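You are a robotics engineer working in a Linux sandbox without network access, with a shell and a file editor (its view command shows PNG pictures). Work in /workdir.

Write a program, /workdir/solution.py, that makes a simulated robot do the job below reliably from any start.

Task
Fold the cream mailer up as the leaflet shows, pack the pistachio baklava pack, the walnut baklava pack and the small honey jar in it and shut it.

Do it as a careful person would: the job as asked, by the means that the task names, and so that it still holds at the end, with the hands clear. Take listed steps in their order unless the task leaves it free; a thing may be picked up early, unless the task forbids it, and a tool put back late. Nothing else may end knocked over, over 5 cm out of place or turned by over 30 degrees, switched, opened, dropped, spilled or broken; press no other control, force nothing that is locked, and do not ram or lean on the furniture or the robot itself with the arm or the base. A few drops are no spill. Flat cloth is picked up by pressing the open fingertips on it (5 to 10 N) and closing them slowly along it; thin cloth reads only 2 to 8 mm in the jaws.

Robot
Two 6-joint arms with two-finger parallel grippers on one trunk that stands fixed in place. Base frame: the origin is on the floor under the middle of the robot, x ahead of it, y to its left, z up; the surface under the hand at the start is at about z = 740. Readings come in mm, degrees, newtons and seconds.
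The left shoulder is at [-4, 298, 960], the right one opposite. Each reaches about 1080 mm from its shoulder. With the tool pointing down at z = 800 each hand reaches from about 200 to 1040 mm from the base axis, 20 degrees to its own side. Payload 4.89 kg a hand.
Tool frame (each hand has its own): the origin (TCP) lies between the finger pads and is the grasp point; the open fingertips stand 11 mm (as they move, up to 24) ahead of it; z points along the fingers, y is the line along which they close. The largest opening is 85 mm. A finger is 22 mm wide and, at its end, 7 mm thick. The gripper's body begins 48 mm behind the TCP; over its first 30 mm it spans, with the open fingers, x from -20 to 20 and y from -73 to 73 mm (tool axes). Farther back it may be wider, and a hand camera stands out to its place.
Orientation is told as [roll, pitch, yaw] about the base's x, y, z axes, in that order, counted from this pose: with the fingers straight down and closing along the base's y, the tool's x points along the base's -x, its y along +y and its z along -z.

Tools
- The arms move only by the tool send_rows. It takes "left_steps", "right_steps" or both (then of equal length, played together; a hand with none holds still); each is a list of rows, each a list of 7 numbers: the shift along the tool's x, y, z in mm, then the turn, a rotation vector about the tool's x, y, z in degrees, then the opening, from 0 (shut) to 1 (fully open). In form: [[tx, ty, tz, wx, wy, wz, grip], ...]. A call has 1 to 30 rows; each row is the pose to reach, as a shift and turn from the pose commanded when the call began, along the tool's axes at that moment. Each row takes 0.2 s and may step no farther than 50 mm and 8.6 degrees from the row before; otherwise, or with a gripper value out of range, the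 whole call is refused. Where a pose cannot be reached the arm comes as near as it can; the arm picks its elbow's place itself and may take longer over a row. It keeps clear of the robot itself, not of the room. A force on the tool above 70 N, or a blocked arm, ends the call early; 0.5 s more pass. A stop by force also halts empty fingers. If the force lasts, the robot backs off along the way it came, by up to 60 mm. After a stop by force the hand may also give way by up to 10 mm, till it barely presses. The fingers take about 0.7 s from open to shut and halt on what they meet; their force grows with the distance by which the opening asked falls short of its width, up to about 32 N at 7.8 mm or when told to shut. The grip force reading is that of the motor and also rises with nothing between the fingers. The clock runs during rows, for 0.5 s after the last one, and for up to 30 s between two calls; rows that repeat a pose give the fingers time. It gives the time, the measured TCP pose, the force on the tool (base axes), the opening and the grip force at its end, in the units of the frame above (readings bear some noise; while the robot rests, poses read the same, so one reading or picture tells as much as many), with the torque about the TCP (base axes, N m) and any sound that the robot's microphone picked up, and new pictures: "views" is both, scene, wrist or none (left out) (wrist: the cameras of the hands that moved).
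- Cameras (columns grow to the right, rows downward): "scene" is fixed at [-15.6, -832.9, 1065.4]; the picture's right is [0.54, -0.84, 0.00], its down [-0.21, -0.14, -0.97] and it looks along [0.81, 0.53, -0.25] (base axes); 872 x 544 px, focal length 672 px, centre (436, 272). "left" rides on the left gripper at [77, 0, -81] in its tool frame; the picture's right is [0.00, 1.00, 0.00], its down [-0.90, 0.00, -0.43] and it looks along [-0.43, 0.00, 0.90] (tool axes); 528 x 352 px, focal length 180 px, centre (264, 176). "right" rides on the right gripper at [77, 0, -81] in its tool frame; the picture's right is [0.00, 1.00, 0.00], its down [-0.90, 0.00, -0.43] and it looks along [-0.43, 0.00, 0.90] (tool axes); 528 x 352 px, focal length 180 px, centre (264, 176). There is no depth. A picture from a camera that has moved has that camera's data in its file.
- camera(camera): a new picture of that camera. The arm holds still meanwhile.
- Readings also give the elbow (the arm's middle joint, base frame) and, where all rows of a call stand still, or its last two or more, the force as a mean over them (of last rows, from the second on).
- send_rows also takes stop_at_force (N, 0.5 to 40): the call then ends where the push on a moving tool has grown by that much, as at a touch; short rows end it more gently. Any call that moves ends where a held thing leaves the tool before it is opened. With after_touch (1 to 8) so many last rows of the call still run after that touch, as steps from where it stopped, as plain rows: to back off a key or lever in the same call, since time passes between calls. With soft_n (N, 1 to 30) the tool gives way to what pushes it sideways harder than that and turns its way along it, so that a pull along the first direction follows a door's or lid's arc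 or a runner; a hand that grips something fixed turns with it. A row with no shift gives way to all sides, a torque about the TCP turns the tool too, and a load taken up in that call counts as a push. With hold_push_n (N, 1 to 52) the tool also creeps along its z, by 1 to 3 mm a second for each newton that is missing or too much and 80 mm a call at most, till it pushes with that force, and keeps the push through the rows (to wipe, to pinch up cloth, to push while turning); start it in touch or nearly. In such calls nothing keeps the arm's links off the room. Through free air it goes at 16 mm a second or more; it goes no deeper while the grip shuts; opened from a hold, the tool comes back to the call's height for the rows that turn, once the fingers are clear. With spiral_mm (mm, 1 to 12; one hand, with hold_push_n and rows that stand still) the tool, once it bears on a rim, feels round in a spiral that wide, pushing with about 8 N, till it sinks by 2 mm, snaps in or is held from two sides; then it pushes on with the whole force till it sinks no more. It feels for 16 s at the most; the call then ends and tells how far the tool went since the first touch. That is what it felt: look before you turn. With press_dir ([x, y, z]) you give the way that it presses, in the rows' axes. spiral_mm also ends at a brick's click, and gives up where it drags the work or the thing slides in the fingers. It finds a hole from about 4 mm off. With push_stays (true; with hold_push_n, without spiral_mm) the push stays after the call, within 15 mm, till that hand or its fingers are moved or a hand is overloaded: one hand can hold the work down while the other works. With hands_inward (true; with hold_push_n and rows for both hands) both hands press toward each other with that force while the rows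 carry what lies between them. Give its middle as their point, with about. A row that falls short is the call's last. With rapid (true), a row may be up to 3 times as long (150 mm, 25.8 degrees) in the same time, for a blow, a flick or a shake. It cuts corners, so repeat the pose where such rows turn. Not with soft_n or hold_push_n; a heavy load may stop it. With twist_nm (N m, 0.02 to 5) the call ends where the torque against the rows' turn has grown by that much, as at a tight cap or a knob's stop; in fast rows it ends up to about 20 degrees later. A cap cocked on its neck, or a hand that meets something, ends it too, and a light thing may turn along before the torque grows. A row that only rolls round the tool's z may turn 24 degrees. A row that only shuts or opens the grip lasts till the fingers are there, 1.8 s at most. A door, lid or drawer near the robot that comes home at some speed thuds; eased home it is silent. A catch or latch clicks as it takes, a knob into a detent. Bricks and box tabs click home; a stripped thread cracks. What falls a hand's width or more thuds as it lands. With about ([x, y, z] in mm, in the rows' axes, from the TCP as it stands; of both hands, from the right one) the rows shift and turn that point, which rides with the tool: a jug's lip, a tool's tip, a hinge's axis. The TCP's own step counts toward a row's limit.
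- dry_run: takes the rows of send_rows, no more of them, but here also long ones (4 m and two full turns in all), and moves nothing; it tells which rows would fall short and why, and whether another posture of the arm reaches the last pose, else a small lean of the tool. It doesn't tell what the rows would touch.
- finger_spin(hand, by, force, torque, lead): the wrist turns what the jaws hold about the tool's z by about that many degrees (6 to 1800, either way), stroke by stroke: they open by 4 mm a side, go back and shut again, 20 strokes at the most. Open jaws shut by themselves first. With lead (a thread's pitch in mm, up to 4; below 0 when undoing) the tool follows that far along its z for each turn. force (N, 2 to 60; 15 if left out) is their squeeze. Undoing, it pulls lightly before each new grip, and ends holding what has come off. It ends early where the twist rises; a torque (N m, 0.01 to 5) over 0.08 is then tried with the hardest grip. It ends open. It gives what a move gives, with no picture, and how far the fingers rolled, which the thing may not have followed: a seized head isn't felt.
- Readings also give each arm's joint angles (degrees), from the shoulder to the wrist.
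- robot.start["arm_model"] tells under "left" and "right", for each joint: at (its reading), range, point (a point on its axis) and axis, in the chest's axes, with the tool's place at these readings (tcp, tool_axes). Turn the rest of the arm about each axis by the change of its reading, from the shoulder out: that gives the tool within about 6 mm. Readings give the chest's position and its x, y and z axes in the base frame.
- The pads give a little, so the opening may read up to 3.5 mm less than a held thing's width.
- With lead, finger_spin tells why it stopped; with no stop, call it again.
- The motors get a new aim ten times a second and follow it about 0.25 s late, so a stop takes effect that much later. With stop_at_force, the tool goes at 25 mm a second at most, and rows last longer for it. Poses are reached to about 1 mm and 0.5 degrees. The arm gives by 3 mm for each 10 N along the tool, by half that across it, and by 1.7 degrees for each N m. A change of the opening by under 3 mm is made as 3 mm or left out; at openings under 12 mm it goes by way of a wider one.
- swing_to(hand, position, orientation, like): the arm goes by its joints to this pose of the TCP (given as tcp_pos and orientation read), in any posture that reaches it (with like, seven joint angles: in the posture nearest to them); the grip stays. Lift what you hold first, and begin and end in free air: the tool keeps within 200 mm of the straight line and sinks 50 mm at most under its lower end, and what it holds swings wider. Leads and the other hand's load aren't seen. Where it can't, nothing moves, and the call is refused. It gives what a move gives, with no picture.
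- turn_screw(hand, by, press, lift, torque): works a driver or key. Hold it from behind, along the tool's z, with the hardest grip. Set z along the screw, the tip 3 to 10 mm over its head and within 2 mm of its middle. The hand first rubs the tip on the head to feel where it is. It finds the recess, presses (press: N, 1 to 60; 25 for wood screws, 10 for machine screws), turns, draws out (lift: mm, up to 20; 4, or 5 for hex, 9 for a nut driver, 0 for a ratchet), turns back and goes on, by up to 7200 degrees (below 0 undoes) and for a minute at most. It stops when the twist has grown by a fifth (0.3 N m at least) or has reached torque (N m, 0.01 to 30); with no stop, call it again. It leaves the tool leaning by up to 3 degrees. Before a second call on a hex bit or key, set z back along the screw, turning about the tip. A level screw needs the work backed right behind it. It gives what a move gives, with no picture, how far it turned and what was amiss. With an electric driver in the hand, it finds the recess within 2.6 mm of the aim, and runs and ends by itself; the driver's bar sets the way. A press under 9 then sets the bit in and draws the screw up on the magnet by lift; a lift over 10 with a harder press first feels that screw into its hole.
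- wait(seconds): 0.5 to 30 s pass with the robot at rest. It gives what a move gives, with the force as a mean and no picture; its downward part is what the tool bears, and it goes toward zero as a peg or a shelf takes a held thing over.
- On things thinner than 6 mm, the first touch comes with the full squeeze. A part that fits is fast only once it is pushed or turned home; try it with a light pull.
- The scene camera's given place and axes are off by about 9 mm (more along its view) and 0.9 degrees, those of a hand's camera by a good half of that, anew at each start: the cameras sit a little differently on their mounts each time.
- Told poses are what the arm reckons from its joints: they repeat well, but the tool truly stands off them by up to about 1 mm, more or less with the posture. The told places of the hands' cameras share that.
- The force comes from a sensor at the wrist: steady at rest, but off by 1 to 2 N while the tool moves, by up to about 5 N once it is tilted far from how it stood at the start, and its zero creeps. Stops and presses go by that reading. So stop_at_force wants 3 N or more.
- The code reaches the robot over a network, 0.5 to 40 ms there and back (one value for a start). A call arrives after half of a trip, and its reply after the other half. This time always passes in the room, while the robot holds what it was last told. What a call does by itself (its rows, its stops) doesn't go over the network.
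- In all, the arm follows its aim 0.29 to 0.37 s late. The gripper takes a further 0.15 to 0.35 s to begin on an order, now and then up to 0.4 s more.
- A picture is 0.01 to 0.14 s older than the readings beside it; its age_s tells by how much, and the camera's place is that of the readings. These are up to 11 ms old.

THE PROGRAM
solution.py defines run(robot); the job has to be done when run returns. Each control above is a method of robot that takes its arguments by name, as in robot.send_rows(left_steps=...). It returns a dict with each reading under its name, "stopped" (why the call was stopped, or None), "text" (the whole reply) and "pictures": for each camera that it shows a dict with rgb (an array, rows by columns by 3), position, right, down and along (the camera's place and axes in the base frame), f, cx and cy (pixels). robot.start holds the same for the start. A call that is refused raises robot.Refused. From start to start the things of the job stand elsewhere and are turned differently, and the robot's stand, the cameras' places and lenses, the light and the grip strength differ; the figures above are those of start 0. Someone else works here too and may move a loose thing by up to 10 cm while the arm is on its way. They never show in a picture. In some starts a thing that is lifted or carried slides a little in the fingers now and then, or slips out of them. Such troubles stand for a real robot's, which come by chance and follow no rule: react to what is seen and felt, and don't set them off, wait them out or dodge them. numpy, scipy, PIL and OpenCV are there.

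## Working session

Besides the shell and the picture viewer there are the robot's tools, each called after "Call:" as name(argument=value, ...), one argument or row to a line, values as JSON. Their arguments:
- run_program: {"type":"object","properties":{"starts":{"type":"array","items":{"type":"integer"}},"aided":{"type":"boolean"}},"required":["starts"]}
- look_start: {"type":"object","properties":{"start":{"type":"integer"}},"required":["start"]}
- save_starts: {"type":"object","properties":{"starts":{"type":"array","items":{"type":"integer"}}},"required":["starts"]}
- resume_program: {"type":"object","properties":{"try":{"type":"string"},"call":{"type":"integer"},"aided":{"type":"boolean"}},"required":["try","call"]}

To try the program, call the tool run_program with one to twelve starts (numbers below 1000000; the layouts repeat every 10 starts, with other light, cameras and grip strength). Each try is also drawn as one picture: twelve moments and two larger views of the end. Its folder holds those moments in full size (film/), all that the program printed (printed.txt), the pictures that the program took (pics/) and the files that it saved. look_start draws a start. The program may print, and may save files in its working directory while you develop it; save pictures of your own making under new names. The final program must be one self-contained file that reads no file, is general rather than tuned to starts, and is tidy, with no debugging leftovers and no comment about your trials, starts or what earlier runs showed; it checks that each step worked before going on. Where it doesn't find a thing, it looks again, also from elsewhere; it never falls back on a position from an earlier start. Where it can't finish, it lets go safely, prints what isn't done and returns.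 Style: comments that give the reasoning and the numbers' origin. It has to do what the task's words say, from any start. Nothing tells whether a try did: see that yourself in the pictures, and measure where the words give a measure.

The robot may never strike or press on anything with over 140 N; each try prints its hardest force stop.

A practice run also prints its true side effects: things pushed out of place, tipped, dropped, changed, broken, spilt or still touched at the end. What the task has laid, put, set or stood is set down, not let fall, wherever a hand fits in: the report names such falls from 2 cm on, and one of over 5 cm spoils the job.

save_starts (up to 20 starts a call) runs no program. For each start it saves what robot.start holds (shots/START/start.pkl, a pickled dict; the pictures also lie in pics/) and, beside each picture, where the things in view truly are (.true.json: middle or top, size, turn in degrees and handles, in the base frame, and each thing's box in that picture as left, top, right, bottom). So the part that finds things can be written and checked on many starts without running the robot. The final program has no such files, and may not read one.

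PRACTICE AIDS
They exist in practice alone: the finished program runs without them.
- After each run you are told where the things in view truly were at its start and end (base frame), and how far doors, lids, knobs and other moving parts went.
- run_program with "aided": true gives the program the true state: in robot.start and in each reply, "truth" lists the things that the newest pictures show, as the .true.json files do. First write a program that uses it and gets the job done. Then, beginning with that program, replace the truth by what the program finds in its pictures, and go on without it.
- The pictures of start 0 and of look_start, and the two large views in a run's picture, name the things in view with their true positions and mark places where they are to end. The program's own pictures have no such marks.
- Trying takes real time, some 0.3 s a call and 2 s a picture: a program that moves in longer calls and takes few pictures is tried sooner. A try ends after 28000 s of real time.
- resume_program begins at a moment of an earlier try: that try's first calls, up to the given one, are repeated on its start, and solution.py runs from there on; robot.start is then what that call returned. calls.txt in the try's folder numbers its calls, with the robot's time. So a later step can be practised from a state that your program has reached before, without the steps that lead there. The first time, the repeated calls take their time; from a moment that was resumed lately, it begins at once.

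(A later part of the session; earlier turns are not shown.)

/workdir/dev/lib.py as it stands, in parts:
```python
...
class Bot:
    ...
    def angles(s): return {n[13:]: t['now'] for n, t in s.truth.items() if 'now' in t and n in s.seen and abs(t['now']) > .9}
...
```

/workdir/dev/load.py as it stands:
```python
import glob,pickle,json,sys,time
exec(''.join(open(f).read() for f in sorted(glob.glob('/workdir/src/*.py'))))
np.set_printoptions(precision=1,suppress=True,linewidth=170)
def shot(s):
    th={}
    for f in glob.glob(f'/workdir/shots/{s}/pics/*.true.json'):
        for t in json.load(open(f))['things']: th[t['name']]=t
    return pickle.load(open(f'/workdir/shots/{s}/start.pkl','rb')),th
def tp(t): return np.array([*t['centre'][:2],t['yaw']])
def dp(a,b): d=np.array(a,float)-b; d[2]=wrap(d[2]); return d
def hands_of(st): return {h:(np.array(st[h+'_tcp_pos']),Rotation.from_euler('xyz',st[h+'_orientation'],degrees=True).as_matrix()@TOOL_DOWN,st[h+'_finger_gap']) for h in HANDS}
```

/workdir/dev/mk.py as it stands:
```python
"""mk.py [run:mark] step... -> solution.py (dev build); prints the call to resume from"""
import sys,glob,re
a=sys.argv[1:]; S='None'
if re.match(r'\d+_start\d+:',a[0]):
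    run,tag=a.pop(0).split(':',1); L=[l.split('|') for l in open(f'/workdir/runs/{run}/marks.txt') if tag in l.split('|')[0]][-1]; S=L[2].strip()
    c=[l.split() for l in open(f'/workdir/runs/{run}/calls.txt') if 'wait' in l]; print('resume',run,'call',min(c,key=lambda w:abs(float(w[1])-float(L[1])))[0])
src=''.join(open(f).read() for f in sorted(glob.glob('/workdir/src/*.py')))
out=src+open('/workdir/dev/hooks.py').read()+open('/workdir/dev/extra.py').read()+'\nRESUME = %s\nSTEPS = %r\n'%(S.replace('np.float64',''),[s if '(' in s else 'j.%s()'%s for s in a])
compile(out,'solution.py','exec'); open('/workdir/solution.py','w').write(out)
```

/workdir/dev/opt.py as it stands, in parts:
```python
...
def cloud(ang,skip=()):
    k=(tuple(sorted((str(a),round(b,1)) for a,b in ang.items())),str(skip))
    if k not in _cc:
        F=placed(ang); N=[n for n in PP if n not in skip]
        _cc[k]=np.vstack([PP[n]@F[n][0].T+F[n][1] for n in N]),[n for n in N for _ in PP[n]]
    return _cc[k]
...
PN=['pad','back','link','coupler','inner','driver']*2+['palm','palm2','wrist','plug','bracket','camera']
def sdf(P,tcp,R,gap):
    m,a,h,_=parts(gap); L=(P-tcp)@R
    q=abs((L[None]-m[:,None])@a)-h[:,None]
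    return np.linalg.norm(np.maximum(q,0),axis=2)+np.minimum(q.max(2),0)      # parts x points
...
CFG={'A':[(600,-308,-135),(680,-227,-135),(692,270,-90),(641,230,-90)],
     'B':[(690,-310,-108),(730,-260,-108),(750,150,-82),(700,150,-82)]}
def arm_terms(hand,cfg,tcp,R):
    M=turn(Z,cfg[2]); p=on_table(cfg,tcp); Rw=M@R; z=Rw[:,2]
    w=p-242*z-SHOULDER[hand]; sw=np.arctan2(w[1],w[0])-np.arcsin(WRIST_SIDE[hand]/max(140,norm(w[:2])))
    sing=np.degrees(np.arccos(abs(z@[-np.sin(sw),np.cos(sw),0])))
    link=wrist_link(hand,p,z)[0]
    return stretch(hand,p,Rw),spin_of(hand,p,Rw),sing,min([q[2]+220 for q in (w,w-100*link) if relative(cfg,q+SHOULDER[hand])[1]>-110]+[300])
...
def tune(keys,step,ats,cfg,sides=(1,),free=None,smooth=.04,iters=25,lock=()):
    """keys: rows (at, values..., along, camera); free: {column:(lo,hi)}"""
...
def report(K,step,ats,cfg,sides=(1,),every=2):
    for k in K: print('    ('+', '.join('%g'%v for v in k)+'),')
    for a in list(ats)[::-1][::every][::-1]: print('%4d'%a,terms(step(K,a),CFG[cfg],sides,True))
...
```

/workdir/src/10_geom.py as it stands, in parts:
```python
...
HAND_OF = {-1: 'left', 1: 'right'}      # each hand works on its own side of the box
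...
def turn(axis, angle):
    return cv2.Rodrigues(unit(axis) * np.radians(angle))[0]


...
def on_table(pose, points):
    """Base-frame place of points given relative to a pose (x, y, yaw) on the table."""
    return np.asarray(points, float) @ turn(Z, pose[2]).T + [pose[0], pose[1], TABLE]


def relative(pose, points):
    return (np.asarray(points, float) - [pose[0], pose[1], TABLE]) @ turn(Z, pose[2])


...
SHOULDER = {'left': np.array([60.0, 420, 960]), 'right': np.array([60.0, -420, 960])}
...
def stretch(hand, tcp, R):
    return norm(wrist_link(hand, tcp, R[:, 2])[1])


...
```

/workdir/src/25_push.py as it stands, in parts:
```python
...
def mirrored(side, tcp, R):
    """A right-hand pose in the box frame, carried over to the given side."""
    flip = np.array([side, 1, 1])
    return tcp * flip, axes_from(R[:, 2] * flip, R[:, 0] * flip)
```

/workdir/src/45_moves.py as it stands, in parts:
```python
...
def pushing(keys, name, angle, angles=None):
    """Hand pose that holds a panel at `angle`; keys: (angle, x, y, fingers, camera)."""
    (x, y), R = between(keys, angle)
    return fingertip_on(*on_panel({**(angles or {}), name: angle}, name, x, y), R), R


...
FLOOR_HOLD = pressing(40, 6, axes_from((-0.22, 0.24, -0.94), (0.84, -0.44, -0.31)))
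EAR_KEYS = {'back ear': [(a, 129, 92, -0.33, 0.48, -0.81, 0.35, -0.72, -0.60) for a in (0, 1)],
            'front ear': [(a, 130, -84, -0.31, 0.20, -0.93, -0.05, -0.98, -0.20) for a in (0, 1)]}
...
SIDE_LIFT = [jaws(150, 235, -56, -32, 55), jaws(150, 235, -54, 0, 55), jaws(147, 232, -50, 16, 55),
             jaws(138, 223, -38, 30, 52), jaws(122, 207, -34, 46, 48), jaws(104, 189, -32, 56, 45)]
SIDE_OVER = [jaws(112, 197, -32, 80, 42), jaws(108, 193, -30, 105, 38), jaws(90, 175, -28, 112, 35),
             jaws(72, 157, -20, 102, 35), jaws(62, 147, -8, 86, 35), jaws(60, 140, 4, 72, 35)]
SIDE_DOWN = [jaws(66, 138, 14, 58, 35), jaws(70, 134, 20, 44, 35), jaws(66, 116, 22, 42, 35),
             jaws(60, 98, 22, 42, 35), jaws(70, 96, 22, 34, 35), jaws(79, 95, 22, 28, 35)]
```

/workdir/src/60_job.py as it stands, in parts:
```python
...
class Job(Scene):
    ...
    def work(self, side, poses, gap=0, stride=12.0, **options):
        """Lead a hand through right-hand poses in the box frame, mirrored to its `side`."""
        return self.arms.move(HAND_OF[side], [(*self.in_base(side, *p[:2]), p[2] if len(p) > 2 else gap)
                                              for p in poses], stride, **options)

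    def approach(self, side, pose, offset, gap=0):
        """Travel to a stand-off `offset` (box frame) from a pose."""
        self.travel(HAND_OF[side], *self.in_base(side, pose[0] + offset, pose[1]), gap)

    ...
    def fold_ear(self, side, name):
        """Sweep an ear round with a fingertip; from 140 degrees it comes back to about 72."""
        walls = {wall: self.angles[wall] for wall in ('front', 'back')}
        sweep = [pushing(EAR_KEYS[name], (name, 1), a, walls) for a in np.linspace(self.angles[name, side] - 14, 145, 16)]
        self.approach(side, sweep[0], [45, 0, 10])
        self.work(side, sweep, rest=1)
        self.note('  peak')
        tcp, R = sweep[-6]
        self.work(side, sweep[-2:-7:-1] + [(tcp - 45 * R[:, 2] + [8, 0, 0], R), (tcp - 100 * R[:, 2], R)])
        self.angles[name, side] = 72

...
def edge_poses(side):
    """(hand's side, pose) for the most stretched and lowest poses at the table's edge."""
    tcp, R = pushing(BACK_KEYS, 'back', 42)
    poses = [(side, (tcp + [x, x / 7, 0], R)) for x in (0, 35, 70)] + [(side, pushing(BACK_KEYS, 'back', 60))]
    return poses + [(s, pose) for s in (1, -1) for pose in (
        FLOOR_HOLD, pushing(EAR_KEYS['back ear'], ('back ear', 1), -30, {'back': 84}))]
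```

```bash
cd /workdir; cat src/30_vision.py src/35_items.py
```

```text
# ---------------------------------------------------------------- pictures

class View:
    """A picture, with its camera moved by `fix` (3 shifts, 3 turns, in the camera's axes).

    `hands` holds each hand's (TCP, axes, opening), so that what they hide is known.
    """

    def __init__(self, camera, picture, hands, fix=np.zeros(6)):
        self.picture = dict(picture)
        if camera in hands:     # tied to the TCP reading, so that eye and hand share their error
            self.picture['position'] = hands[camera][0] + hands[camera][1] @ CAMERA_MOUNT
        self.rgb = np.asarray(picture['rgb'], np.float32)
        self.light = cv2.GaussianBlur(self.rgb[..., 0], (0, 0), 0.6)   # cream is brightest in red
        self.focus = picture['f']
        self.centre = np.array([picture['cx'], picture['cy']]) - 0.5
        self.correct(fix)
        hidden = np.zeros(self.light.shape, np.uint8)
        for hand, (tcp, R, gap) in hands.items():
            for middle, axes, half in gripper_parts(gap):
                corners = tcp + (middle + (BOX_CORNERS * half) @ axes.T) @ R.T
                if ((corners - self.eye) @ self.axes[2]).min() > 5:
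                    pixels = self.project(corners).clip(-9999, 9999).astype(np.int32)
                    cv2.fillConvexPoly(hidden, cv2.convexHull(pixels), 1)
        hidden[[0, -1]] = hidden[:, [0, -1]] = 1
        self.room = cv2.distanceTransform(1 - hidden, cv2.DIST_L2, 3)

    def correct(self, fix):
        told = np.array([self.picture[k] for k in ('right', 'down', 'along')], float)
        self.eye = np.asarray(self.picture['position'], float) + fix[:3] @ told
        self.axes = cv2.Rodrigues(np.radians(fix[3:]))[0].T @ told

    def project(self, points):
        q = (points - self.eye) @ self.axes.T
        return q[..., :2] / np.maximum(q[..., 2:], 1.0) * self.focus + self.centre

    def ground(self, pixels, height):
        """Where the rays through pixels meet the level `height` over the table."""
        flat = (np.asarray(pixels, float) - self.centre) / self.focus
        rays = flat @ self.axes[:2] + self.axes[2]
        return self.eye + rays * (TABLE + height - self.eye[2]) / np.minimum(rays[..., 2:], -1e-3)

    def shows(self, pixels, margin=7):
        """Which pixels lie `margin` inside the picture and as far from any hand."""
        rows, columns = self.room.shape
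        at = np.round(np.clip(pixels, 0, [columns - 1, rows - 1])).astype(int)
        return self.room[at[..., 1], at[..., 0]] > margin

    def sample(self, image, pixels):
        at = np.clip(pixels, -9, 9999).astype(np.float32)
        return cv2.remap(image, at, None, cv2.INTER_LINEAR, borderMode=cv2.BORDER_REPLICATE)

    def edges(self, points, normals, reach):
        """For rim points, the steepest drop of light within `reach` pixels along the normal.

        Gives the pixels of the drops, the picture's normals there and which were found.
        """
        pixels = self.project(points)
        tangent = self.project(points + np.cross(Z, normals)) - pixels
        across = tangent[:, ::-1] * [1, -1] / (np.linalg.norm(tangent, axis=1, keepdims=True) + 1e-9)
        across *= np.sign(((self.project(points + normals) - pixels) * across).sum(1))[:, None]
        steps = np.arange(-reach - 1, reach + 1.01, 0.25)
        light = self.sample(self.light, pixels[:, None] + across[:, None] * steps[:, None])
        drop = light[:, :-6] - light[:, 6:]
        best = drop.argmax(1)
        each = np.arange(len(best))
        found = (best > 0) & (best < drop.shape[1] - 1) & self.shows(pixels)
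        found &= drop[each, best] > 0.08 * light[each, best] + 3
        best = best.clip(1, drop.shape[1] - 2)
        a, b, c = (drop[each, best + k] for k in (-1, 0, 1))
        offset = steps[best + 3] + 0.125 * (a - c) / np.minimum(a - 2 * b + c, -1e-6)
        return pixels + across * offset.clip(-reach, reach)[:, None], across, found


def robust_step(misfit, x, scale, prior):
    """One Gauss-Newton step on misfit(x) in pixels; misfits beyond `scale` count less and less."""
    def stacked(v):
        return np.concatenate([misfit(v), prior(v)])

    now = stacked(x)
    slope = np.array([(stacked(x + e * 1e-3) - now) / 1e-3 for e in np.eye(len(x))]).T
    weight = np.ones(len(now))
    n = len(now) - len(prior(x))
    weight[:n] = 1 / np.sqrt(1 + (now[:n] / scale) ** 2)
    return x - np.linalg.lstsq(slope * weight[:, None], now * weight, rcond=None)[0]


CELL = 6.0      # mm a cell in the maps from above


def slope_map(view):
    """Grid over the work area, and at each cell the direction in which the light rises."""
    grid = np.stack(np.meshgrid(np.arange(250, 1350, CELL), np.arange(-900, 900, CELL)), -1)
    pixels = view.project(np.dstack([grid, np.full(grid.shape[:2], TABLE)]))
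    light = cv2.GaussianBlur(np.log(view.sample(view.light, pixels) + 20), (0, 0), 1.0)
    slope = np.dstack(np.gradient(light)[::-1])
    seen = cv2.erode(view.shows(pixels).astype(np.uint8), np.ones((5, 5), np.uint8))
    # Capped, so that a faint edge in dim light counts as much as a glaring one.
    return grid, slope / np.hypot(np.linalg.norm(slope, axis=2), 0.04)[..., None] * seen[..., None]


def search_blank(view):
    """Pose at which the flat blank's rim best meets dark-to-light steps, and that match (0..1)."""
    grid, slope = slope_map(view)
    slope = cv2.GaussianBlur(slope.astype(np.float32), (0, 0), 1.0)
    half = int(300 / CELL)
    best = (-1, None)
    for yaw in range(-180, 180, 3):
        R = turn(Z, yaw)
        cells = np.round((RIM @ R.T)[:, :2] / CELL).astype(int) + half
        stamp = np.zeros((2 * half + 1, 2 * half + 1, 2), np.float32)
        np.add.at(stamp, (cells[:, 1], cells[:, 0]), -(RIM_NORMALS @ R.T)[:, :2] / len(RIM))
        match = sum(cv2.filter2D(slope[..., k], -1, stamp[..., k], borderType=cv2.BORDER_CONSTANT)
                    for k in (0, 1))
        cell = np.unravel_index(match.argmax(), match.shape)
        best = max(best, (match[cell], (*grid[cell], yaw)), key=lambda b: b[0])
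    return np.array(best[1]), best[0]


def rim_edges(view, pose, reach):
    return view.edges(on_table(pose, RIM), RIM_NORMALS @ turn(Z, pose[2]).T, reach)


def rim_misfit(view, pose, edges):
    pixels, across, found = edges
    return ((view.project(on_table(pose, RIM[found])) - pixels[found]) * across[found]).sum(1)


def fit_blank(view, pose):
    """Pose of the flat blank refined on its rim, and the share of the rim that agrees."""
    for reach in (10, 8, 6, 4, 3, 2, 2):
        edges, start = rim_edges(view, pose, reach), pose
        for _ in range(2):
            pose = robust_step(lambda p: rim_misfit(view, p, edges), pose, reach / 3,
                               lambda p: (p - start) / 30)
    return pose, (abs(rim_misfit(view, pose, edges)) < 1.5).sum() / len(RIM)


def calibrate(views, poses):
    """A hand camera's fix and the blank's pose, from several views of the blank lying still.

    `poses` are the views' own fits. Also gives the worst view's median misfit in pixels.
    """
    told_error = np.array([5, 5, 5, 0.5, 0.5, 0.5])      # as stated for the hand cameras
    x = np.r_[poses[0], np.zeros(6)]

    def misfits(v):
        for view in views:
            view.correct(v[3:])
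        return [rim_misfit(view, v[:3], e) for view, e in zip(views, edges)]

    for reach in (5, 4, 3, 2, 2, 1.5):
        edges = [rim_edges(view, pose, reach) for view, pose in zip(views, poses)]
        for _ in range(3):
            x = robust_step(lambda v: np.concatenate(misfits(v)), x, reach / 4,
                            lambda v: v[3:] / told_error)
        worst = max(np.median(abs(m)) if len(m) > 60 else 9 for m in misfits(x))
        poses = [x[:3]] * len(views)
    return x[3:], x[:3], worst


def find_table_edge(views, blank):
    """The table's edge nearest the robot, as a pose on it whose y points onto the table."""
    maps = [slope_map(view) for view in views]
    points = maps[0][0].reshape(-1, 2) - blank[:2]
    slope = sum(m[1] for m in maps).reshape(-1, 2)
    near = np.linalg.norm(points, axis=1) < 500
    points, slope = points[near], slope[near]
    facing = np.degrees(np.arctan2(blank[1], blank[0])) - 90
    best = (-1, None)
    for yaw in facing + np.arange(-75, 75, 1.0):
        inward = turn(Z, yaw)[:2, 1]
        votes, bins = np.histogram(points @ inward, np.arange(-420, 0, CELL), weights=slope @ inward)
        spot = blank[:2] + inward * (bins[votes.argmax()] + CELL / 2)
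        best = max(best, (votes.max(), (*spot, yaw)), key=lambda b: b[0])
    edge = np.array(best[1])
    line = np.outer(np.arange(-450, 450, 5.0), X)
    for reach in (8, 5, 3, 2, 2):
        hits = []
        for view in views:
            points = on_table(edge, line)
            pixels, _, found = view.edges(points, np.tile(-turn(Z, edge[2])[:, 1], (len(line), 1)), reach)
            found &= np.all([depth_in(p[3], relative(blank, points)) < -12 for p in PANELS.values()], axis=0)
            if found.any():
                hits.append(relative(edge, view.ground(pixels[found], 0))[:, :2])
        if sum(map(len, hits)) < 60:
            return None
        hits = np.vstack(hits)
        fit = least_squares(lambda k: k[0] + k[1] * hits[:, 0] - hits[:, 1], [0, 0], loss='cauchy').x
        edge = np.r_[on_table(edge, fit[0] * Y)[:2], edge[2] + np.degrees(np.arctan(fit[1]))]
    return edge


# ---------------------------------------------------------------- the things to pack

def prism(outline, height):
    return np.array([(x, y, z) for x, y in outline for z in (0, height)], float)


CIRCLE = np.array([(np.cos(a), np.sin(a)) for a in np.radians(np.arange(0, 360, 15))])
PACK_SHAPE = prism([(44, 22), (-44, 22), (-44, -22), (44, -22)], 28)
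JAR_SHAPE = prism(21 * CIRCLE, 33)
JAR_TOP = np.c_[20 * CIRCLE, np.full(len(CIRCLE), 33)]
PISTACHIO, WALNUT, JAR = 'pistachio baklava pack', 'walnut baklava pack', 'small honey jar'
# name: (shape, hue, hue tolerance, least saturation): green, red and amber
THINGS = {PISTACHIO: (PACK_SHAPE, 110, 40, 0.25), WALNUT: (PACK_SHAPE, 0, 17, 0.38),
          JAR: (JAR_SHAPE, 40, 20, 0.42)}


def colour_mask(view, name):
    """Pixels of a thing's colour, once the grey of the table has taken out the colour cast."""
    rgb = cv2.GaussianBlur(view.rgb, (0, 0), 0.6)
    top = rgb.max(2)
    pale = (rgb.min(2) > 0.72 * top) & (top > 50) & (top < 235)
    if pale.any():
        grey = np.median(rgb[pale], axis=0)
        rgb = rgb * (grey.mean() / grey)
    hue, saturation, value = cv2.split(cv2.cvtColor(rgb, cv2.COLOR_RGB2HSV))
    _, own_hue, tolerance, least = THINGS[name]
    return (abs(wrap(hue - own_hue)) < tolerance) & (saturation > least) & (saturation * value > 10)


def fit_thing(view, name, blob, level):
    """Pose at which a thing standing at `level` best covers a blob of pixels, and the overlap."""
    zoom = 4                                # drawn finer than the pixels, for a smooth overlap
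    corner = blob.min(0) - 25
    size = (blob.max(0) - corner + 26)[::-1] * zoom

    def drawn(pixels):
        canvas = np.zeros(size, np.uint8)
        fine = np.round((pixels - corner + 0.5) * zoom - 0.5).clip(-9999, 9999).astype(np.int32)
        return cv2.fillConvexPoly(canvas, cv2.convexHull(fine), 1)

    if name == JAR:                         # its pale top is left out of blob and model alike
        seen = np.zeros(size // zoom, np.uint8)
        seen[tuple((blob - corner).T[::-1])] = 1
        seen = cv2.resize(seen, None, fx=zoom, fy=zoom, interpolation=cv2.INTER_NEAREST)
    else:                                   # the hull covers a pack's white lettering
        seen = drawn(np.vstack([blob + 0.25, blob - 0.25]))

    def overlap(pose):
        model = drawn(view.project(on_table(pose, THINGS[name][0] + level * Z)))
        if name == JAR:
            model &= 1 - drawn(view.project(on_table(pose, JAR_TOP + level * Z)))
        return np.count_nonzero(model & seen) / np.count_nonzero(model | seen)

    middle = view.ground(blob.mean(0), level + 15)
    yaws = [0] if name == JAR else range(0, 180, 15)
    pose = max((np.array([*middle[:2], yaw]) for yaw in yaws), key=overlap)
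    best = overlap(pose)
    moves = np.vstack([np.eye(3), -np.eye(3)])
    for stride in (6, 3, 1.5, 0.7, 0.3):
        while best > 0.1:
            score, trial = max(((overlap(pose + stride * m), pose + stride * m) for m in moves),
                               key=lambda t: t[0])
            if score <= best:
                break
            best, pose = score, trial
    return pose, best


def find_thing(view, name, edge, level=0.0):
    """Best (pose, overlap) of a thing standing on the table in this view, or None."""
    rows, columns = np.indices(view.light.shape)
    pixels = np.dstack([columns, rows])
    # The floor is brown like the honey, so what lies before the table's edge is left out.
    mask = colour_mask(view, name) & (relative(edge, view.ground(pixels, level))[..., 1] > 3)
    count, labels = cv2.connectedComponents(cv2.dilate(mask.astype(np.uint8), np.ones((2, 2), np.uint8)))
    sizes = np.bincount(labels[mask], minlength=count)
    fits = []
    for label in np.flatnonzero(sizes > 15):
        blob = pixels[mask & (labels == label)]
        distance = norm(view.ground(blob.mean(0), level) - view.eye)
        span = np.ptp(view.project(view.ground(blob.mean(0), level) + THINGS[name][0]), axis=0).max()
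        if distance < 900 and 0.4 < np.ptp(blob, axis=0).max() / span < 1.7 and view.shows(blob, 1).all():
            fits.append(fit_thing(view, name, blob, level))
    good = [f for f in fits if f[1] > (0.55 if name == JAR else 0.78)]
    return max(good, key=lambda f: f[1], default=None)
```

View /workdir/runs/019_start8/film.png

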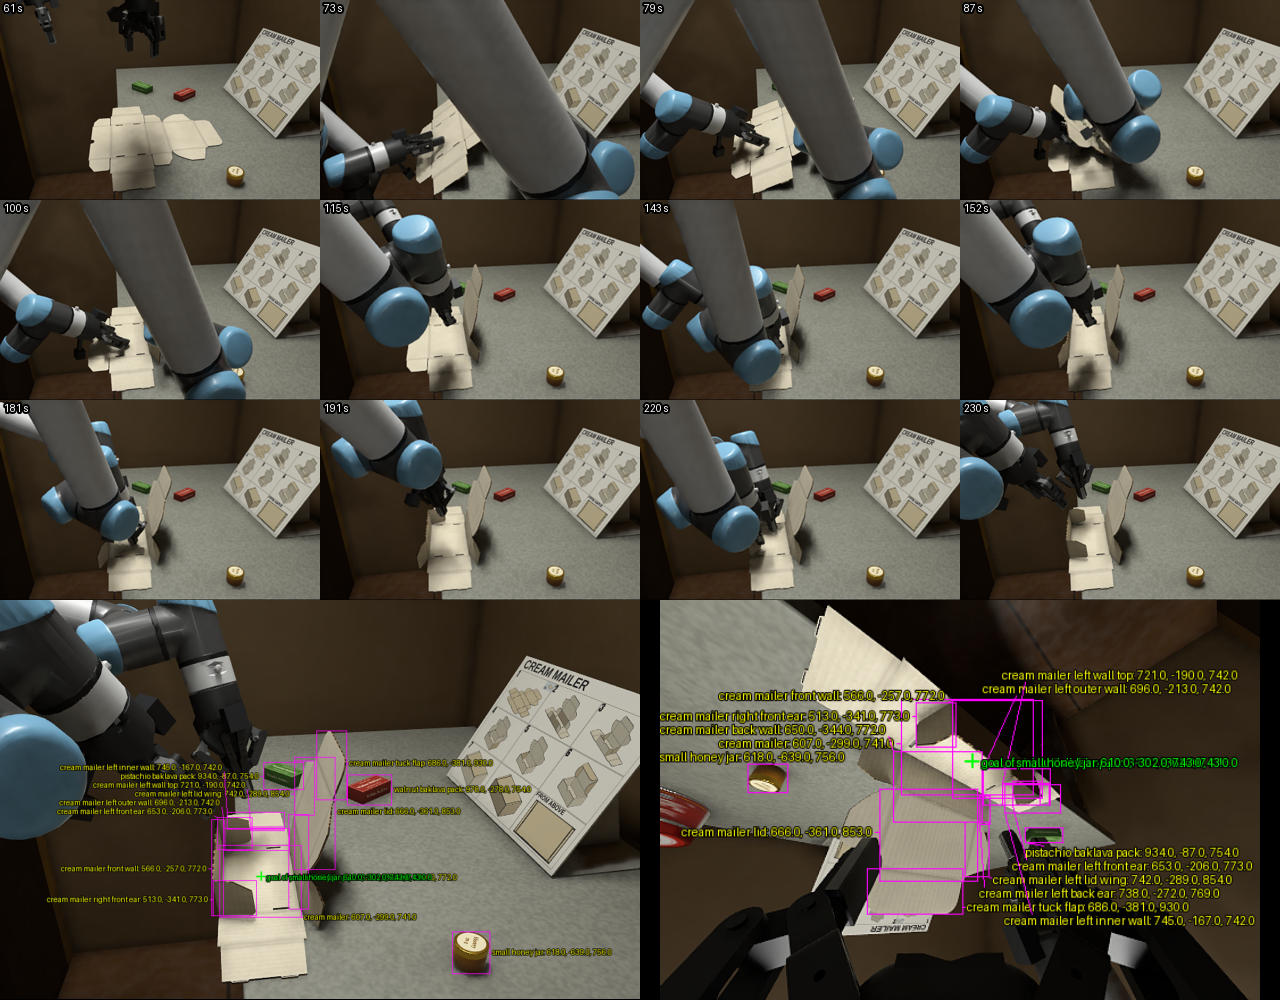

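```bash
cd /workdir; cat runs/019_start8/calls.txt | sed -n 95,145p; python3 -c "
from PIL import Image
ims=[Image.open('runs/019_start8/pics/%s.png'%n) for n in ('107_left','113_left','128_right','135_right')]
W=Image.new('RGB',(1056,704))
for i,im in enumerate(ims): W.paste(im,((i%2)*528,(i//2)*352))
W.save('view/a.png')
"
```

```text
95 190.1 s send_rows
96 191.1 s wait
97 192.8 s send_rows
98 195.7 s send_rows
99 197.7 s send_rows
100 200.5 s send_rows
101 200.5 s camera
102 202.6 s send_rows
103 207.9 s send_rows
104 207.9 s camera
105 211.6 s send_rows
106 213.1 s send_rows
107 213.1 s camera
108 215.4 s send_rows
109 220.4 s send_rows
110 220.5 s camera
111 224.4 s send_rows
112 226.8 s send_rows
113 226.9 s camera
114 229.1 s send_rows
115 230.2 s wait
```

View /workdir/view/a.png

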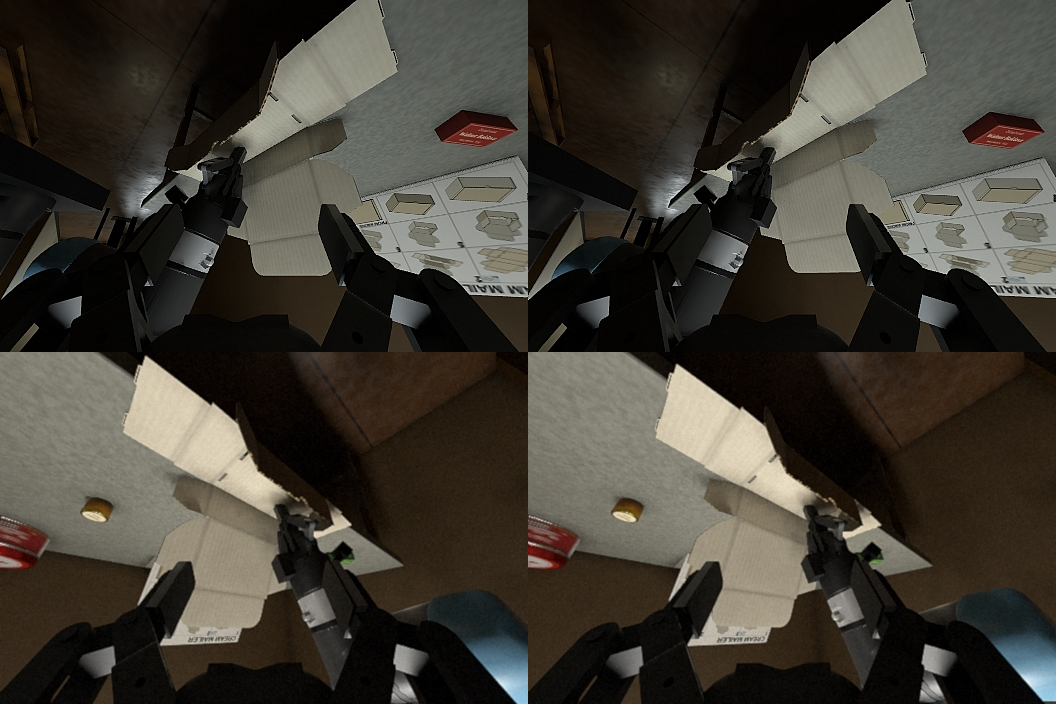

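```bash
cd /workdir; cat > dev/o5.py <<'EOF'
exec(open('/workdir/dev/opt.py').read())
B={'back':86,'front':90,'lid':-10,('wing',1):8,('wing',-1):0,('back ear',1):-21,('back ear',-1):-21,('front ear',1):-26,('front ear',-1):-26}
def clear(ang,tcp,R,gap=0):
    P,names=cloud(ang); d=sdf(P,tcp,R,gap)-1.5; out={}
    for n in set(names):
        m=np.array([k==n for k in names]); v=d[:,m].min()
        if v<14: out[n]='%s %.0f'%(PN[d[:,m].min(1).argmin()],v)
    return out
if __name__=='__main__':
    p,R=pushing(EAR_KEYS['back ear'],('back ear',1),-35,{'back':86})
    print(p,p+24*R[:,2])
    for o in (45,30,20,10,0): print(o,clear(B,p+[o,0,o/4.5],R))
    for dy in (10,16,22):
      for dz in (0,-8):
        for o in (30,15,0): print(dy,dz,o,clear(B,p+[o,dy,dz],R), max(arm_terms(HAND_OF[s],c,*mirrored(s,p+[o,dy,dz],R))[0] for s in (1,-1) for c in CFG['A']).round())
EOF
python3 dev/o5.py
```

```text
[118.5  75.5  61.8] [110.6  87.1  42.3]
45 {('wing', 1): 'link 11', ('back ear', 1): 'pad 12'}
30 {('wing', 1): 'link 1', ('back ear', 1): 'pad -1'}
20 {('wing', 1): 'link -3', ('back ear', 1): 'back -4'}
10 {('wing', 1): 'inner -6', ('back ear', 1): 'pad -5'}
0 {('wing', 1): 'inner -7', 'lid': 'link 13', ('back ear', 1): 'pad -5'}Traceback (most recent call last):
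  File "/workdir/dev/o5.py", line 15, in <module>
    for o in (30,15,0): print(dy,dz,o,clear(B,p+[o,dy,dz],R), max(arm_terms(HAND_OF[s],c,*mirrored(s,p+[o,dy,dz],R))[0] for s in (1,-1) for c in CFG['A']).round())
                                                              ^^^^^^^^^^^^^^^^^^^^^^^^^^^^^^^^^^^^^^^^^^^^^^^^^^^^^^^^^^^^^^^^^^^^^^^^^^^^^^^^^^^^^^^^^^^^^^^^^^
AttributeError: 'float' object has no attribute 'round'
```

```bash
cd /workdir; cat > dev/o6.py <<'EOF'
exec(open('/workdir/dev/opt.py').read())
B={'back':86,'front':90,'lid':-8,('wing',1):8,('back ear',1):-24,('back ear',-1):-21,('front ear',1):-26,('front ear',-1):-26}
H=(*mirrored(-1,*FLOOR_HOLD),0)
N=('back ear',1)
def step(K,a):
    if a<0:
        p,R=pushing(K,N,0,B); p=p+[max(0,(-a-1))*18,36,0]
        return dict(ang=B,tcp=p,R=R,other=H,edge=-30,want=7)
    p,R=pushing(K,N,a,B)
    return dict(ang=B,skip=(N,),tcp=p,R=R,other=H,edge=-30,want=8)
for cam in eval(sys.argv[1]):
    k=(129,88,-.4,.3,-.86,*cam)
    tune([(0,*k),(70,*k),(145,*k)],step,[-3,-2,-1,0,25,50,70,95,120,145],'A',(1,-1),free={1:(122,132),2:(78,92)},smooth=.05,iters=18)
EOF
time python3 dev/o6.py "[(1,0,0),(0.7,-0.7,0)]" & python3 dev/o6.py "[(-1,0,0),(-0.7,-0.7,0)]" > /tmp/b.txt; wait; cat /tmp/b.txt
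```

```text
cost 18.5
    (0, 132, 93, -0.21, 0.5, -0.84, 0.98, 0.13, -0.17),
    (70, 127, 88, -0.33, 0.37, -0.87, 0.94, 0.13, -0.31),
    (145, 129, 88, -0.36, 0.34, -0.87, 0.93, 0.14, -0.33),
  -2 plug/('wing', 1) 9(7) | table pad 34 things 99 | other 140 | reach 788 spin -74..111 sing 67 low 209
   0 coupler/('wing', 1) 7(8) | table pad 34 things 99 | other 118 | reach 749 spin -69..111 sing 67 low 263
  50 coupler/('wing', 1) 12(8) | table pad 30 things 95 | other 114 | reach 740 spin -67..112 sing 64 low 266
  95 coupler/('front ear', 1) 18(8) | table pad 23 things 99 | other 93 | reach 726 spin -63..111 sing 63 low 261
 145 coupler/('wing', 1) 8(8) | table pad 22 things 99 | other 65 | reach 739 spin -62..110 sing 63 low 259
cost 8.9
    (0, 132, 92, -0.49, 0.58, -0.65, 0.45, -0.47, -0.76),
    (70, 129, 88, -0.46, 0.48, -0.74, 0.5, -0.55, -0.67),
    (145, 129, 88, -0.44, 0.43, -0.79, 0.53, -0.59, -0.61),
  -2 back/('back ear', 1) 12(7) | table pad 37 things 45 | other 147 | reach 788 spin -23..57 sing 46 low 143
   0 inner/('wing', 1) 19(8) | table pad 37 things 73 | other 130 | reach 748 spin -19..57 sing 46 low 218
  50 pad/('outer', 1) 21(8) | table pad 24 things 91 | other 127 | reach 718 spin -17..61 sing 49 low 222
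  95 coupler/('front ear', 1) 14(8) | table pad 21 things 99 | other 100 | reach 709 spin -13..60 sing 52 low 230
 145 camera/('front ear', 1) 9(8) | table pad 21 things 99 | other 59 | reach 713 spin -8..57 sing 55 low 238
cost 18.1
    (0, 132, 93, -0.2, 0.49, -0.85, -0.98, -0.11, 0.17),
    (70, 128, 88, -0.33, 0.37, -0.87, -0.94, -0.12, 0.31),
    (145, 130, 88, -0.37, 0.33, -0.87, -0.93, -0.13, 0.35),
  -2 back/('back ear', 1) 16(7) | table pad 34 things 99 | other 102 | reach 790 spin -76..119 sing 68 low 212
   0 coupler/('wing', 1) 8(8) | table pad 34 things 99 | other 84 | reach 750 spin -77..124 sing 68 low 265
  50 coupler/('wing', 1) 12(8) | table pad 30 things 99 | other 84 | reach 740 spin -76..126 sing 65 low 267
  95 coupler/('front ear', 1) 18(8) | table pad 24 things 99 | other 64 | reach 727 spin -76..129 sing 63 low 261
 145 coupler/('wing', 1) 8(8) | table pad 22 things 99 | other 36 | reach 741 spin -78..129 sing 62 low 259
cost 18.1
    (0, 132, 93, -0.21, 0.49, -0.84, -0.98, -0.12, 0.17),
    (70, 132, 92, -0.25, 0.46, -0.85, -0.96, -0.21, 0.17),
    (145, 124, 88, -0.28, 0.44, -0.85, -0.95, -0.26, 0.18),
  -2 back/('back ear', 1) 16(7) | table pad 34 things 99 | other 104 | reach 790 spin -75..119 sing 67 low 210
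   0 coupler/('wing', 1) 8(8) | table pad 34 things 99 | other 86 | reach 750 spin -76..123 sing 67 low 264
  50 coupler/('wing', 1) 20(8) | table pad 35 things 99 | other 79 | reach 721 spin -72..122 sing 66 low 267
  95 coupler/('front ear', 1) 11(8) | table pad 27 things 99 | other 56 | reach 700 spin -71..123 sing 66 low 259
 145 coupler/front 9(8) | table pad 23 things 99 | other 33 | reach 718 spin -71..122 sing 66 low 255
real	0m17.692s
user	0m17.581s
sys	0m0.028s
```

```bash
cd /workdir; cat >> dev/o6.py <<'EOF'
if len(sys.argv)>2: report(eval(sys.argv[2]),step,[-3,-2,-1,0,25,50,70,95,120,145],'A',(1,-1),1)
EOF
python3 dev/o6.py "[]" "[(0,127,88,-0.5,0.56,-0.66,0.45,-0.47,-0.76),(145,128,88,-0.44,0.43,-0.79,0.6,-0.55,-0.61)]"
python3 - <<'EOF'
import re
p='/workdir/src/45_moves.py'; s=open(p).read()
s=s.replace("""EAR_KEYS = {'back ear': [(a, 129, 92, -0.33, 0.48, -0.81, 0.35, -0.72, -0.60) for a in (0, 1)],""","""EAR_KEYS = {'back ear': [(0, 127, 88, -0.50, 0.56, -0.66, 0.45, -0.47, -0.76),
                         (145, 128, 88, -0.44, 0.43, -0.79, 0.60, -0.55, -0.61)],""")
open(p,'w').write(s)
p='/workdir/src/60_job.py'; s=open(p).read()
s=s.replace("""        sweep = [pushing(EAR_KEYS[name], (name, 1), a, walls) for a in np.linspace(self.angles[name, side] - 14, 145, 16)]
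        self.approach(side, sweep[0], [45, 0, 10])
        self.work(side, sweep, rest=1)""","""        sweep = [pushing(EAR_KEYS[name], (name, 1), a, walls) for a in np.linspace(0, 145, 14)]
        behind = sweep[0][0] + [0, 36 if name == 'back ear' else -32, 0], sweep[0][1]
        self.approach(side, behind, [36, 0, 8])
        self.work(side, [behind, behind] + sweep, rest=1)""")
s=s.replace("FLOOR_HOLD, pushing(EAR_KEYS['back ear'], ('back ear', 1), -30, {'back': 84}))]","FLOOR_HOLD, (tcp + [36, 36, 8], R))]")
s=s.replace("    return poses + [(s, pose) for s in (1, -1) for pose in (\n        FLOOR","    tcp, R = pushing(EAR_KEYS['back ear'], ('back ear', 1), 0, {'back': 86})\n    return poses + [(s, pose) for s in (1, -1) for pose in (FLOOR")
open(p,'w').write(s)
EOF
cut -d'|' -f1,2 runs/019_start8/marks.txt
python3 dev/mk.py 019_start8:raise_front_wall "j.fold_ears(-1)" "j.fold_ears(1)" "j.fold_side(1)"
```

```text
    (0, 127, 88, -0.5, 0.56, -0.66, 0.45, -0.47, -0.76),
    (145, 128, 88, -0.44, 0.43, -0.79, 0.6, -0.55, -0.61),
  -3 back/('back ear', 1) 22(7) | table pad 33 things 43 | other 162 | reach 796 spin -26..60 sing 45 low 143
  -2 back/('back ear', 1) 8(7) | table pad 33 things 43 | other 144 | reach 791 spin -23..58 sing 46 low 142
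  -1 back/('back ear', 1) 1(7) | table pad 33 things 43 | other 126 | reach 787 spin -20..57 sing 46 low 142
   0 inner/('wing', 1) 18(8) | table pad 33 things 92 | other 127 | reach 751 spin -19..58 sing 46 low 216
  25 pad/back 23(8) | table pad 34 things 99 | other 125 | reach 738 spin -19..60 sing 47 low 224
  50 pad/('outer', 1) 17(8) | table pad 20 things 87 | other 129 | reach 719 spin -19..62 sing 48 low 215
  70 coupler/('front ear', 1) 17(8) | table pad 20 things 99 | other 118 | reach 712 spin -17..63 sing 50 low 221
  95 coupler/('front ear', 1) 13(8) | table pad 21 things 99 | other 102 | reach 709 spin -16..63 sing 51 low 227
 120 coupler/front 12(8) | table pad 21 things 99 | other 85 | reach 714 spin -15..62 sing 53 low 232
 145 camera/('front ear', 1) 11(8) | table pad 21 things 99 | other 62 | reach 714 spin -13..62 sing 55 low 237
j.raise_back_wall()|106.5
j.see_box(-1)|110.6
j.raise_front_wall()|153.4
j.fold_ears(-1)|191.1
j.fold_ears(1)|230.2
resume 019_start8 call 77
```

```bash
cd /workdir; sed -i "s/\[0, 36 if name == 'back ear' else -32, 0\]/[0, 43 if name == 'back ear' else -32, 0]/; s/(tcp + \[36, 36, 8\], R)/(tcp + [36, 43, 8], R)/" src/60_job.py; python3 dev/mk.py 019_start8:raise_front_wall "j.fold_ears(-1)" "j.fold_ears(1)" "j.fold_side(1)"
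```

```text
resume 019_start8 call 77
```

Call:
resume_program(
  try="019_start8",
  call=77,
  aided=true,
)

```text
start 8: the program ran to its end; ended at 221 s after 33 calls; force stops 0; side effects: gift box is still touched; picture: runs/020_start8/film.png
truly, at the start (base frame, mm): cream mailer middle [699.0, -322.0, 741.0], turned -126.0 degrees; pistachio baklava pack middle [934.0, -87.0, 754.0], turned -95.0 degrees; cream mailer inside top [702.0, -324.0, 743.0], turned -126.0 degrees; walnut baklava pack middle [978.0, -278.0, 754.0], turned -11.0 degrees; small honey jar middle [618.0, -639.0, 756.0], turned -164.0 degrees; cream mailer right front ear middle [562.0, -365.0, 741.0], turned to -0.0 degrees (shut 90.0, open 0.0); cream mailer right inner wall middle [587.0, -477.0, 741.0], turned to 0.0 degrees (shut 90.0, open 0.0); cream mailer right wall top middle [607.0, -450.0, 741.0], turned to 0.0 degrees (shut 90.0, open 0.0); cream mailer right outer wall middle [626.0, -422.0, 741.0], turned to -0.0 degrees (shut 90.0, open 0.0); cream mailer left front ear middle [697.0, -178.0, 741.0], turned to -0.0 degrees (shut 90.0, open 0.0); cream mailer front wall middle [629.0, -271.0, 741.0], turned to 0.0 degrees (shut 90.0, open 0.0); cream mailer right back ear middle [701.0, -465.0, 741.0], turned to 0.0 degrees (shut 90.0, open 0.0); cream mailer left wall top middle [791.0, -194.0, 741.0], turned to 0.0 degrees (shut 90.0, open 0.0); cream mailer left inner wall middle [811.0, -167.0, 741.0], turned to 0.0 degrees (shut 90.0, open 0.0); cream mailer left outer wall middle [772.0, -221.0, 741.0], turned to -0.0 degrees (shut 90.0, open 0.0)
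truly, at the end (base frame, mm): cream mailer middle [601.0, -297.0, 741.0], turned -132.0 degrees; pistachio baklava pack middle [934.0, -87.0, 754.0], turned -95.0 degrees; cream mailer inside top [604.0, -300.0, 743.0], turned -132.0 degrees; walnut baklava pack middle [978.0, -278.0, 754.0], turned -11.0 degrees; small honey jar middle [618.0, -639.0, 756.0], turned -164.0 degrees; cream mailer left back ear middle [695.0, -254.0, 776.0], turned to 78.3 degrees (shut 90.0, open 0.0); cream mailer back wall middle [649.0, -341.0, 771.0], turned to 73.4 degrees (shut 90.0, open 0.0); cream mailer left front ear middle [640.0, -201.0, 773.0], turned to 73.1 degrees (shut 90.0, open 0.0); cream mailer front wall middle [557.0, -258.0, 772.0], turned to 85.3 degrees (shut 90.0, open 0.0); cream mailer left outer wall middle [684.0, -205.0, 741.0], turned to 0.0 degrees (shut 90.0, open 0.0); cream mailer right front ear middle [474.0, -334.0, 770.0], turned to -25.6 degrees (shut 90.0, open 0.0); cream mailer left wall top middle [706.0, -180.0, 742.0], turned to 0.4 degrees (shut 90.0, open 0.0); cream mailer lid middle [674.0, -363.0, 849.0], turned to -9.4 degrees (shut 90.0, open 0.0); cream mailer left lid wing middle [744.0, -285.0, 850.0], turned to 0.0 degrees (shut 90.0, open 0.0); cream mailer right back ear middle [568.0, -396.0, 776.0], turned to 77.8 degrees (shut 90.0, open 0.0); cream mailer right wall top middle [495.0, -415.0, 742.0], turned to 0.1 degrees (shut 90.0, open 0.0)
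truly, parts that move: cream mailer right front ear turns from 90 (shut) to 0 (open) degrees: -0 at the start, -49.6 to 0.1 on the way, -25.6 at the end; cream mailer right inner wall turns from 90 (shut) to 0 (open) degrees: 0 at the start, -0.1 to 0 on the way, -0.1 at the end; cream mailer right wall top turns from 90 (shut) to 0 (open) degrees: 0 at the start, 0 to 0.1 on the way, 0.1 at the end; cream mailer right outer wall turns from 90 (shut) to 0 (open) degrees: -0 at the start, -0 to 0.1 on the way, 0 at the end; cream mailer left front ear turns from 90 (shut) to 0 (open) degrees: -0 at the start, -49.6 to 142.4 on the way, 73.1 at the end; cream mailer front wall turns from 90 (shut) to 0 (open) degrees: 0 at the start, 0 to 152.3 on the way, 85.3 at the end; cream mailer right back ear turns from 90 (shut) to 0 (open) degrees: 0 at the start, -42 to 145.4 on the way, 77.8 at the end; cream mailer left wall top turns from 90 (shut) to 0 (open) degrees: 0 at the start, -0.1 to 0.4 on the way, 0.4 at the end
see L [-0.5, -1.4, -1.0] R [3.3, -2.4, 24.1] box [ 1.5 -1.4  0. ] tilt 0 wR=8 lid=-10 feR=-26 front=90 beR=-21 back=86 beL=-21
  peak L [-1.6, -1.5, -0.7] R [4.5, -8.1, 24.4] box [ 1.6 -5.6  5. ] tilt 0 lid=-9 feR=-26 front=90 beR=-21 back=76 feL=-26 beL=151
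see L [-1.1, -1.2, -0.9] R [4.4, -7.2, 24.7] box [ 1.6 -5.6  5. ] tilt 0 wR=8 lid=-9 feR=-26 front=90 beR=-21 back=75 beL=78
  peak L [-1.5, 0.3, -0.2] R [3.1, -6.2, 24.1] box [-0.7  0.7  0. ] tilt 0 lid=-9 feR=-26 front=87 beR=-21 back=75 feL=142 beL=78
see L [-0.9, -0.9, -1.0] R [2.8, -6.5, 26.6] box [-0.7  0.7  0. ] tilt 0 wR=8 lid=-9 feR=-26 front=85 beR=-21 back=75 feL=73 beL=78
see L [0.2, -6.0, 24.6] R [0.6, -0.1, -1.2] box [0.7 0.7 0. ] tilt 0 lid=-9 front=85 beR=-21 back=75 feL=73 beL=78
  peak L [0.2, -5.7, 24.9] R [1.0, -0.8, -1.0] box [-0.7  0.7  0. ] tilt 0 wR=8 lid=-9 feR=-26 front=85 beR=145 back=78 feL=73 beL=78
see L [0.1, -5.7, 24.8] R [0.9, 0.2, -1.6] box [-0.7  0.7  0. ] tilt 0 lid=-9 front=85 beR=78 back=73 feL=73 beL=78
TROUBLE j.fold_ears(1) the right hand does not get where it should
```

```bash
cd /workdir; tail -8 runs/020_start8/calls.txt; cat runs/020_start8/printed.txt | tail -4; ls runs/020_start8/pics runs/020_start8/film
```

```text
103 211.4 s send_rows
104 211.4 s camera
105 214.7 s send_rows
106 216.4 s send_rows
107 217.6 s send_rows
108 217.7 s camera
109 219.4 s send_rows
110 220.8 s send_rows
see L [0.2, -6.0, 24.6] R [0.6, -0.1, -1.2] box [0.7 0.7 0. ] tilt 0 lid=-9 front=85 beR=-21 back=75 feL=73 beL=78
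  peak L [0.2, -5.7, 24.9] R [1.0, -0.8, -1.0] box [-0.7  0.7  0. ] tilt 0 wR=8 lid=-9 feR=-26 front=85 beR=145 back=78 feL=73 beL=78
see L [0.1, -5.7, 24.8] R [0.9, 0.2, -1.6] box [-0.7  0.7  0. ] tilt 0 lid=-9 front=85 beR=78 back=73 feL=73 beL=78
TROUBLE j.fold_ears(1) the right hand does not get where it should
runs/020_start8/film:
00_61s.png
01_73s.png
02_87s.png
03_97s.png
04_110s.png
05_125s.png
06_143s.png
07_161s.png
08_183s.png
09_183s.png
10_211s.png
11_221s.png

runs/020_start8/pics:
110_left.json
110_left.png
113_scene.json
113_scene.png
116_left.json
116_left.png
120_scene.json
120_scene.png
123_left.json
123_left.png
131_right.json
131_right.png
135_scene.json
135_scene.png
139_right.json
139_right.png
```

View /workdir/runs/020_start8/film.png

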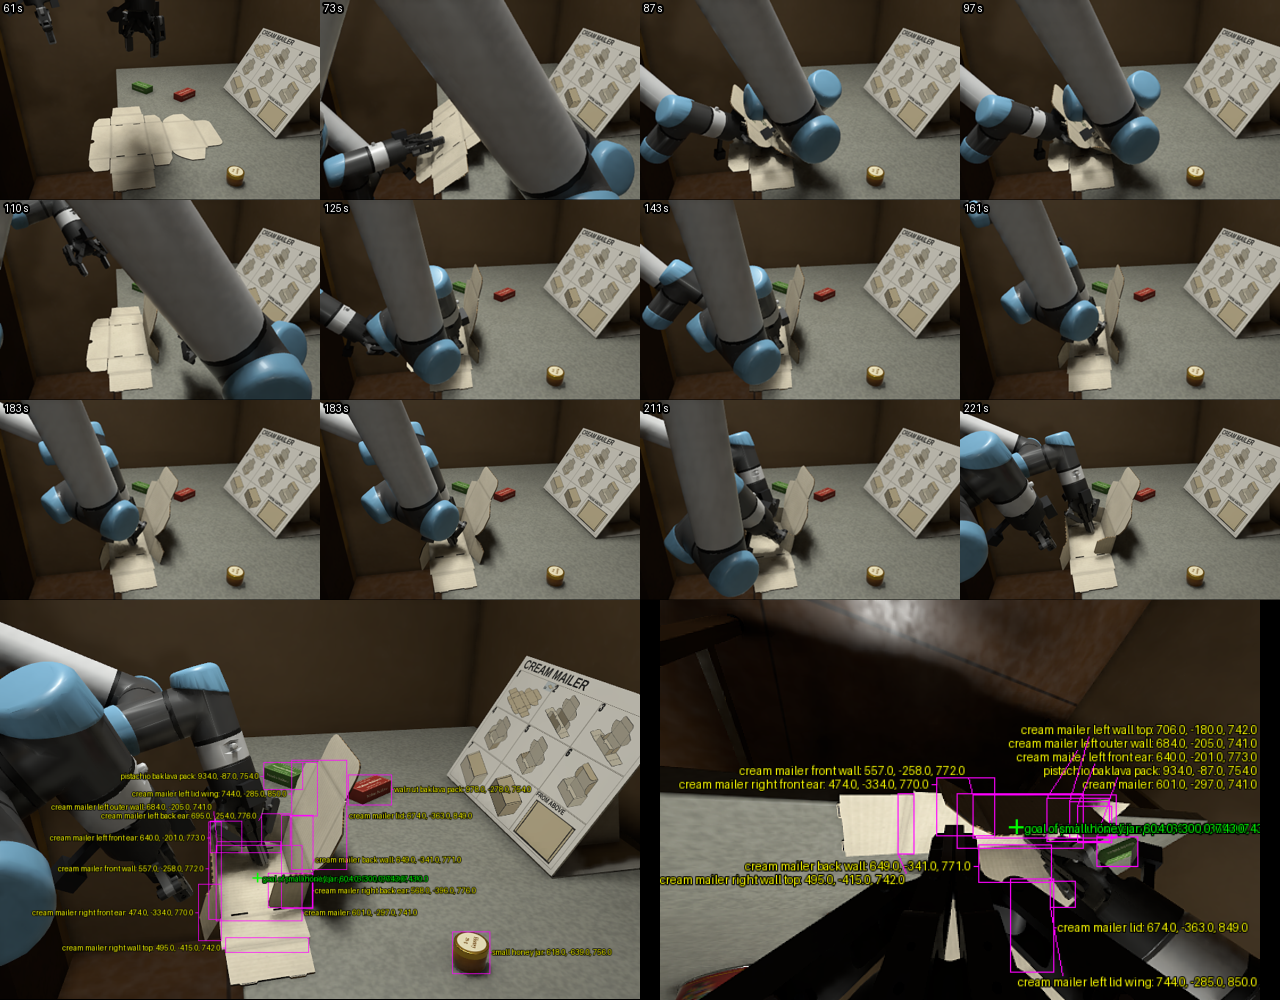

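```bash
cd /workdir; cat > dev/t10.py <<'EOF'
exec(open('/workdir/dev/load.py').read())
st,_=shot(8)
for j in st['arm_model']['right']['joints'] if 'joints' in st['arm_model']['right'] else st['arm_model']['right']: print(j)
box=np.array([601,-297,-132.])
def b(p,R): return on_table(box,p),turn(Z,box[2])@R
p,R=pushing(EAR_KEYS['front ear'],('front ear',1),0,{'front':85})
for o in ([0,0,0],[0,-32,0],[36,-32,8]): print(o,stretch('right',*b(p+o,R)))
box=np.array([607,-299,-135.]);p,R=pushing(EAR_KEYS['front ear'],('front ear',1),-40,{'front':85}); print('019',stretch('right',*b(p+[45,0,10],R)))
for P in SIDE_LIFT+SIDE_OVER+SIDE_DOWN: print(round(stretch('right',*b(*P[:2]))),end=' ')
print(relative(box,SHOULDER['right']))
EOF
python3 dev/t10.py
```

```text
at
range
point
axis
slides
tcp
tool_axes
[0, 0, 0] 186.01774445291954
[0, -32, 0] 165.02217341967759
[36, -32, 8] 133.42950808938497
019 152.07752895495796
243 222 216 213 216 229 219 229 254 272 284 292 294 296 306 317 313 310 [ 472.3 -301.2  220. ]
```

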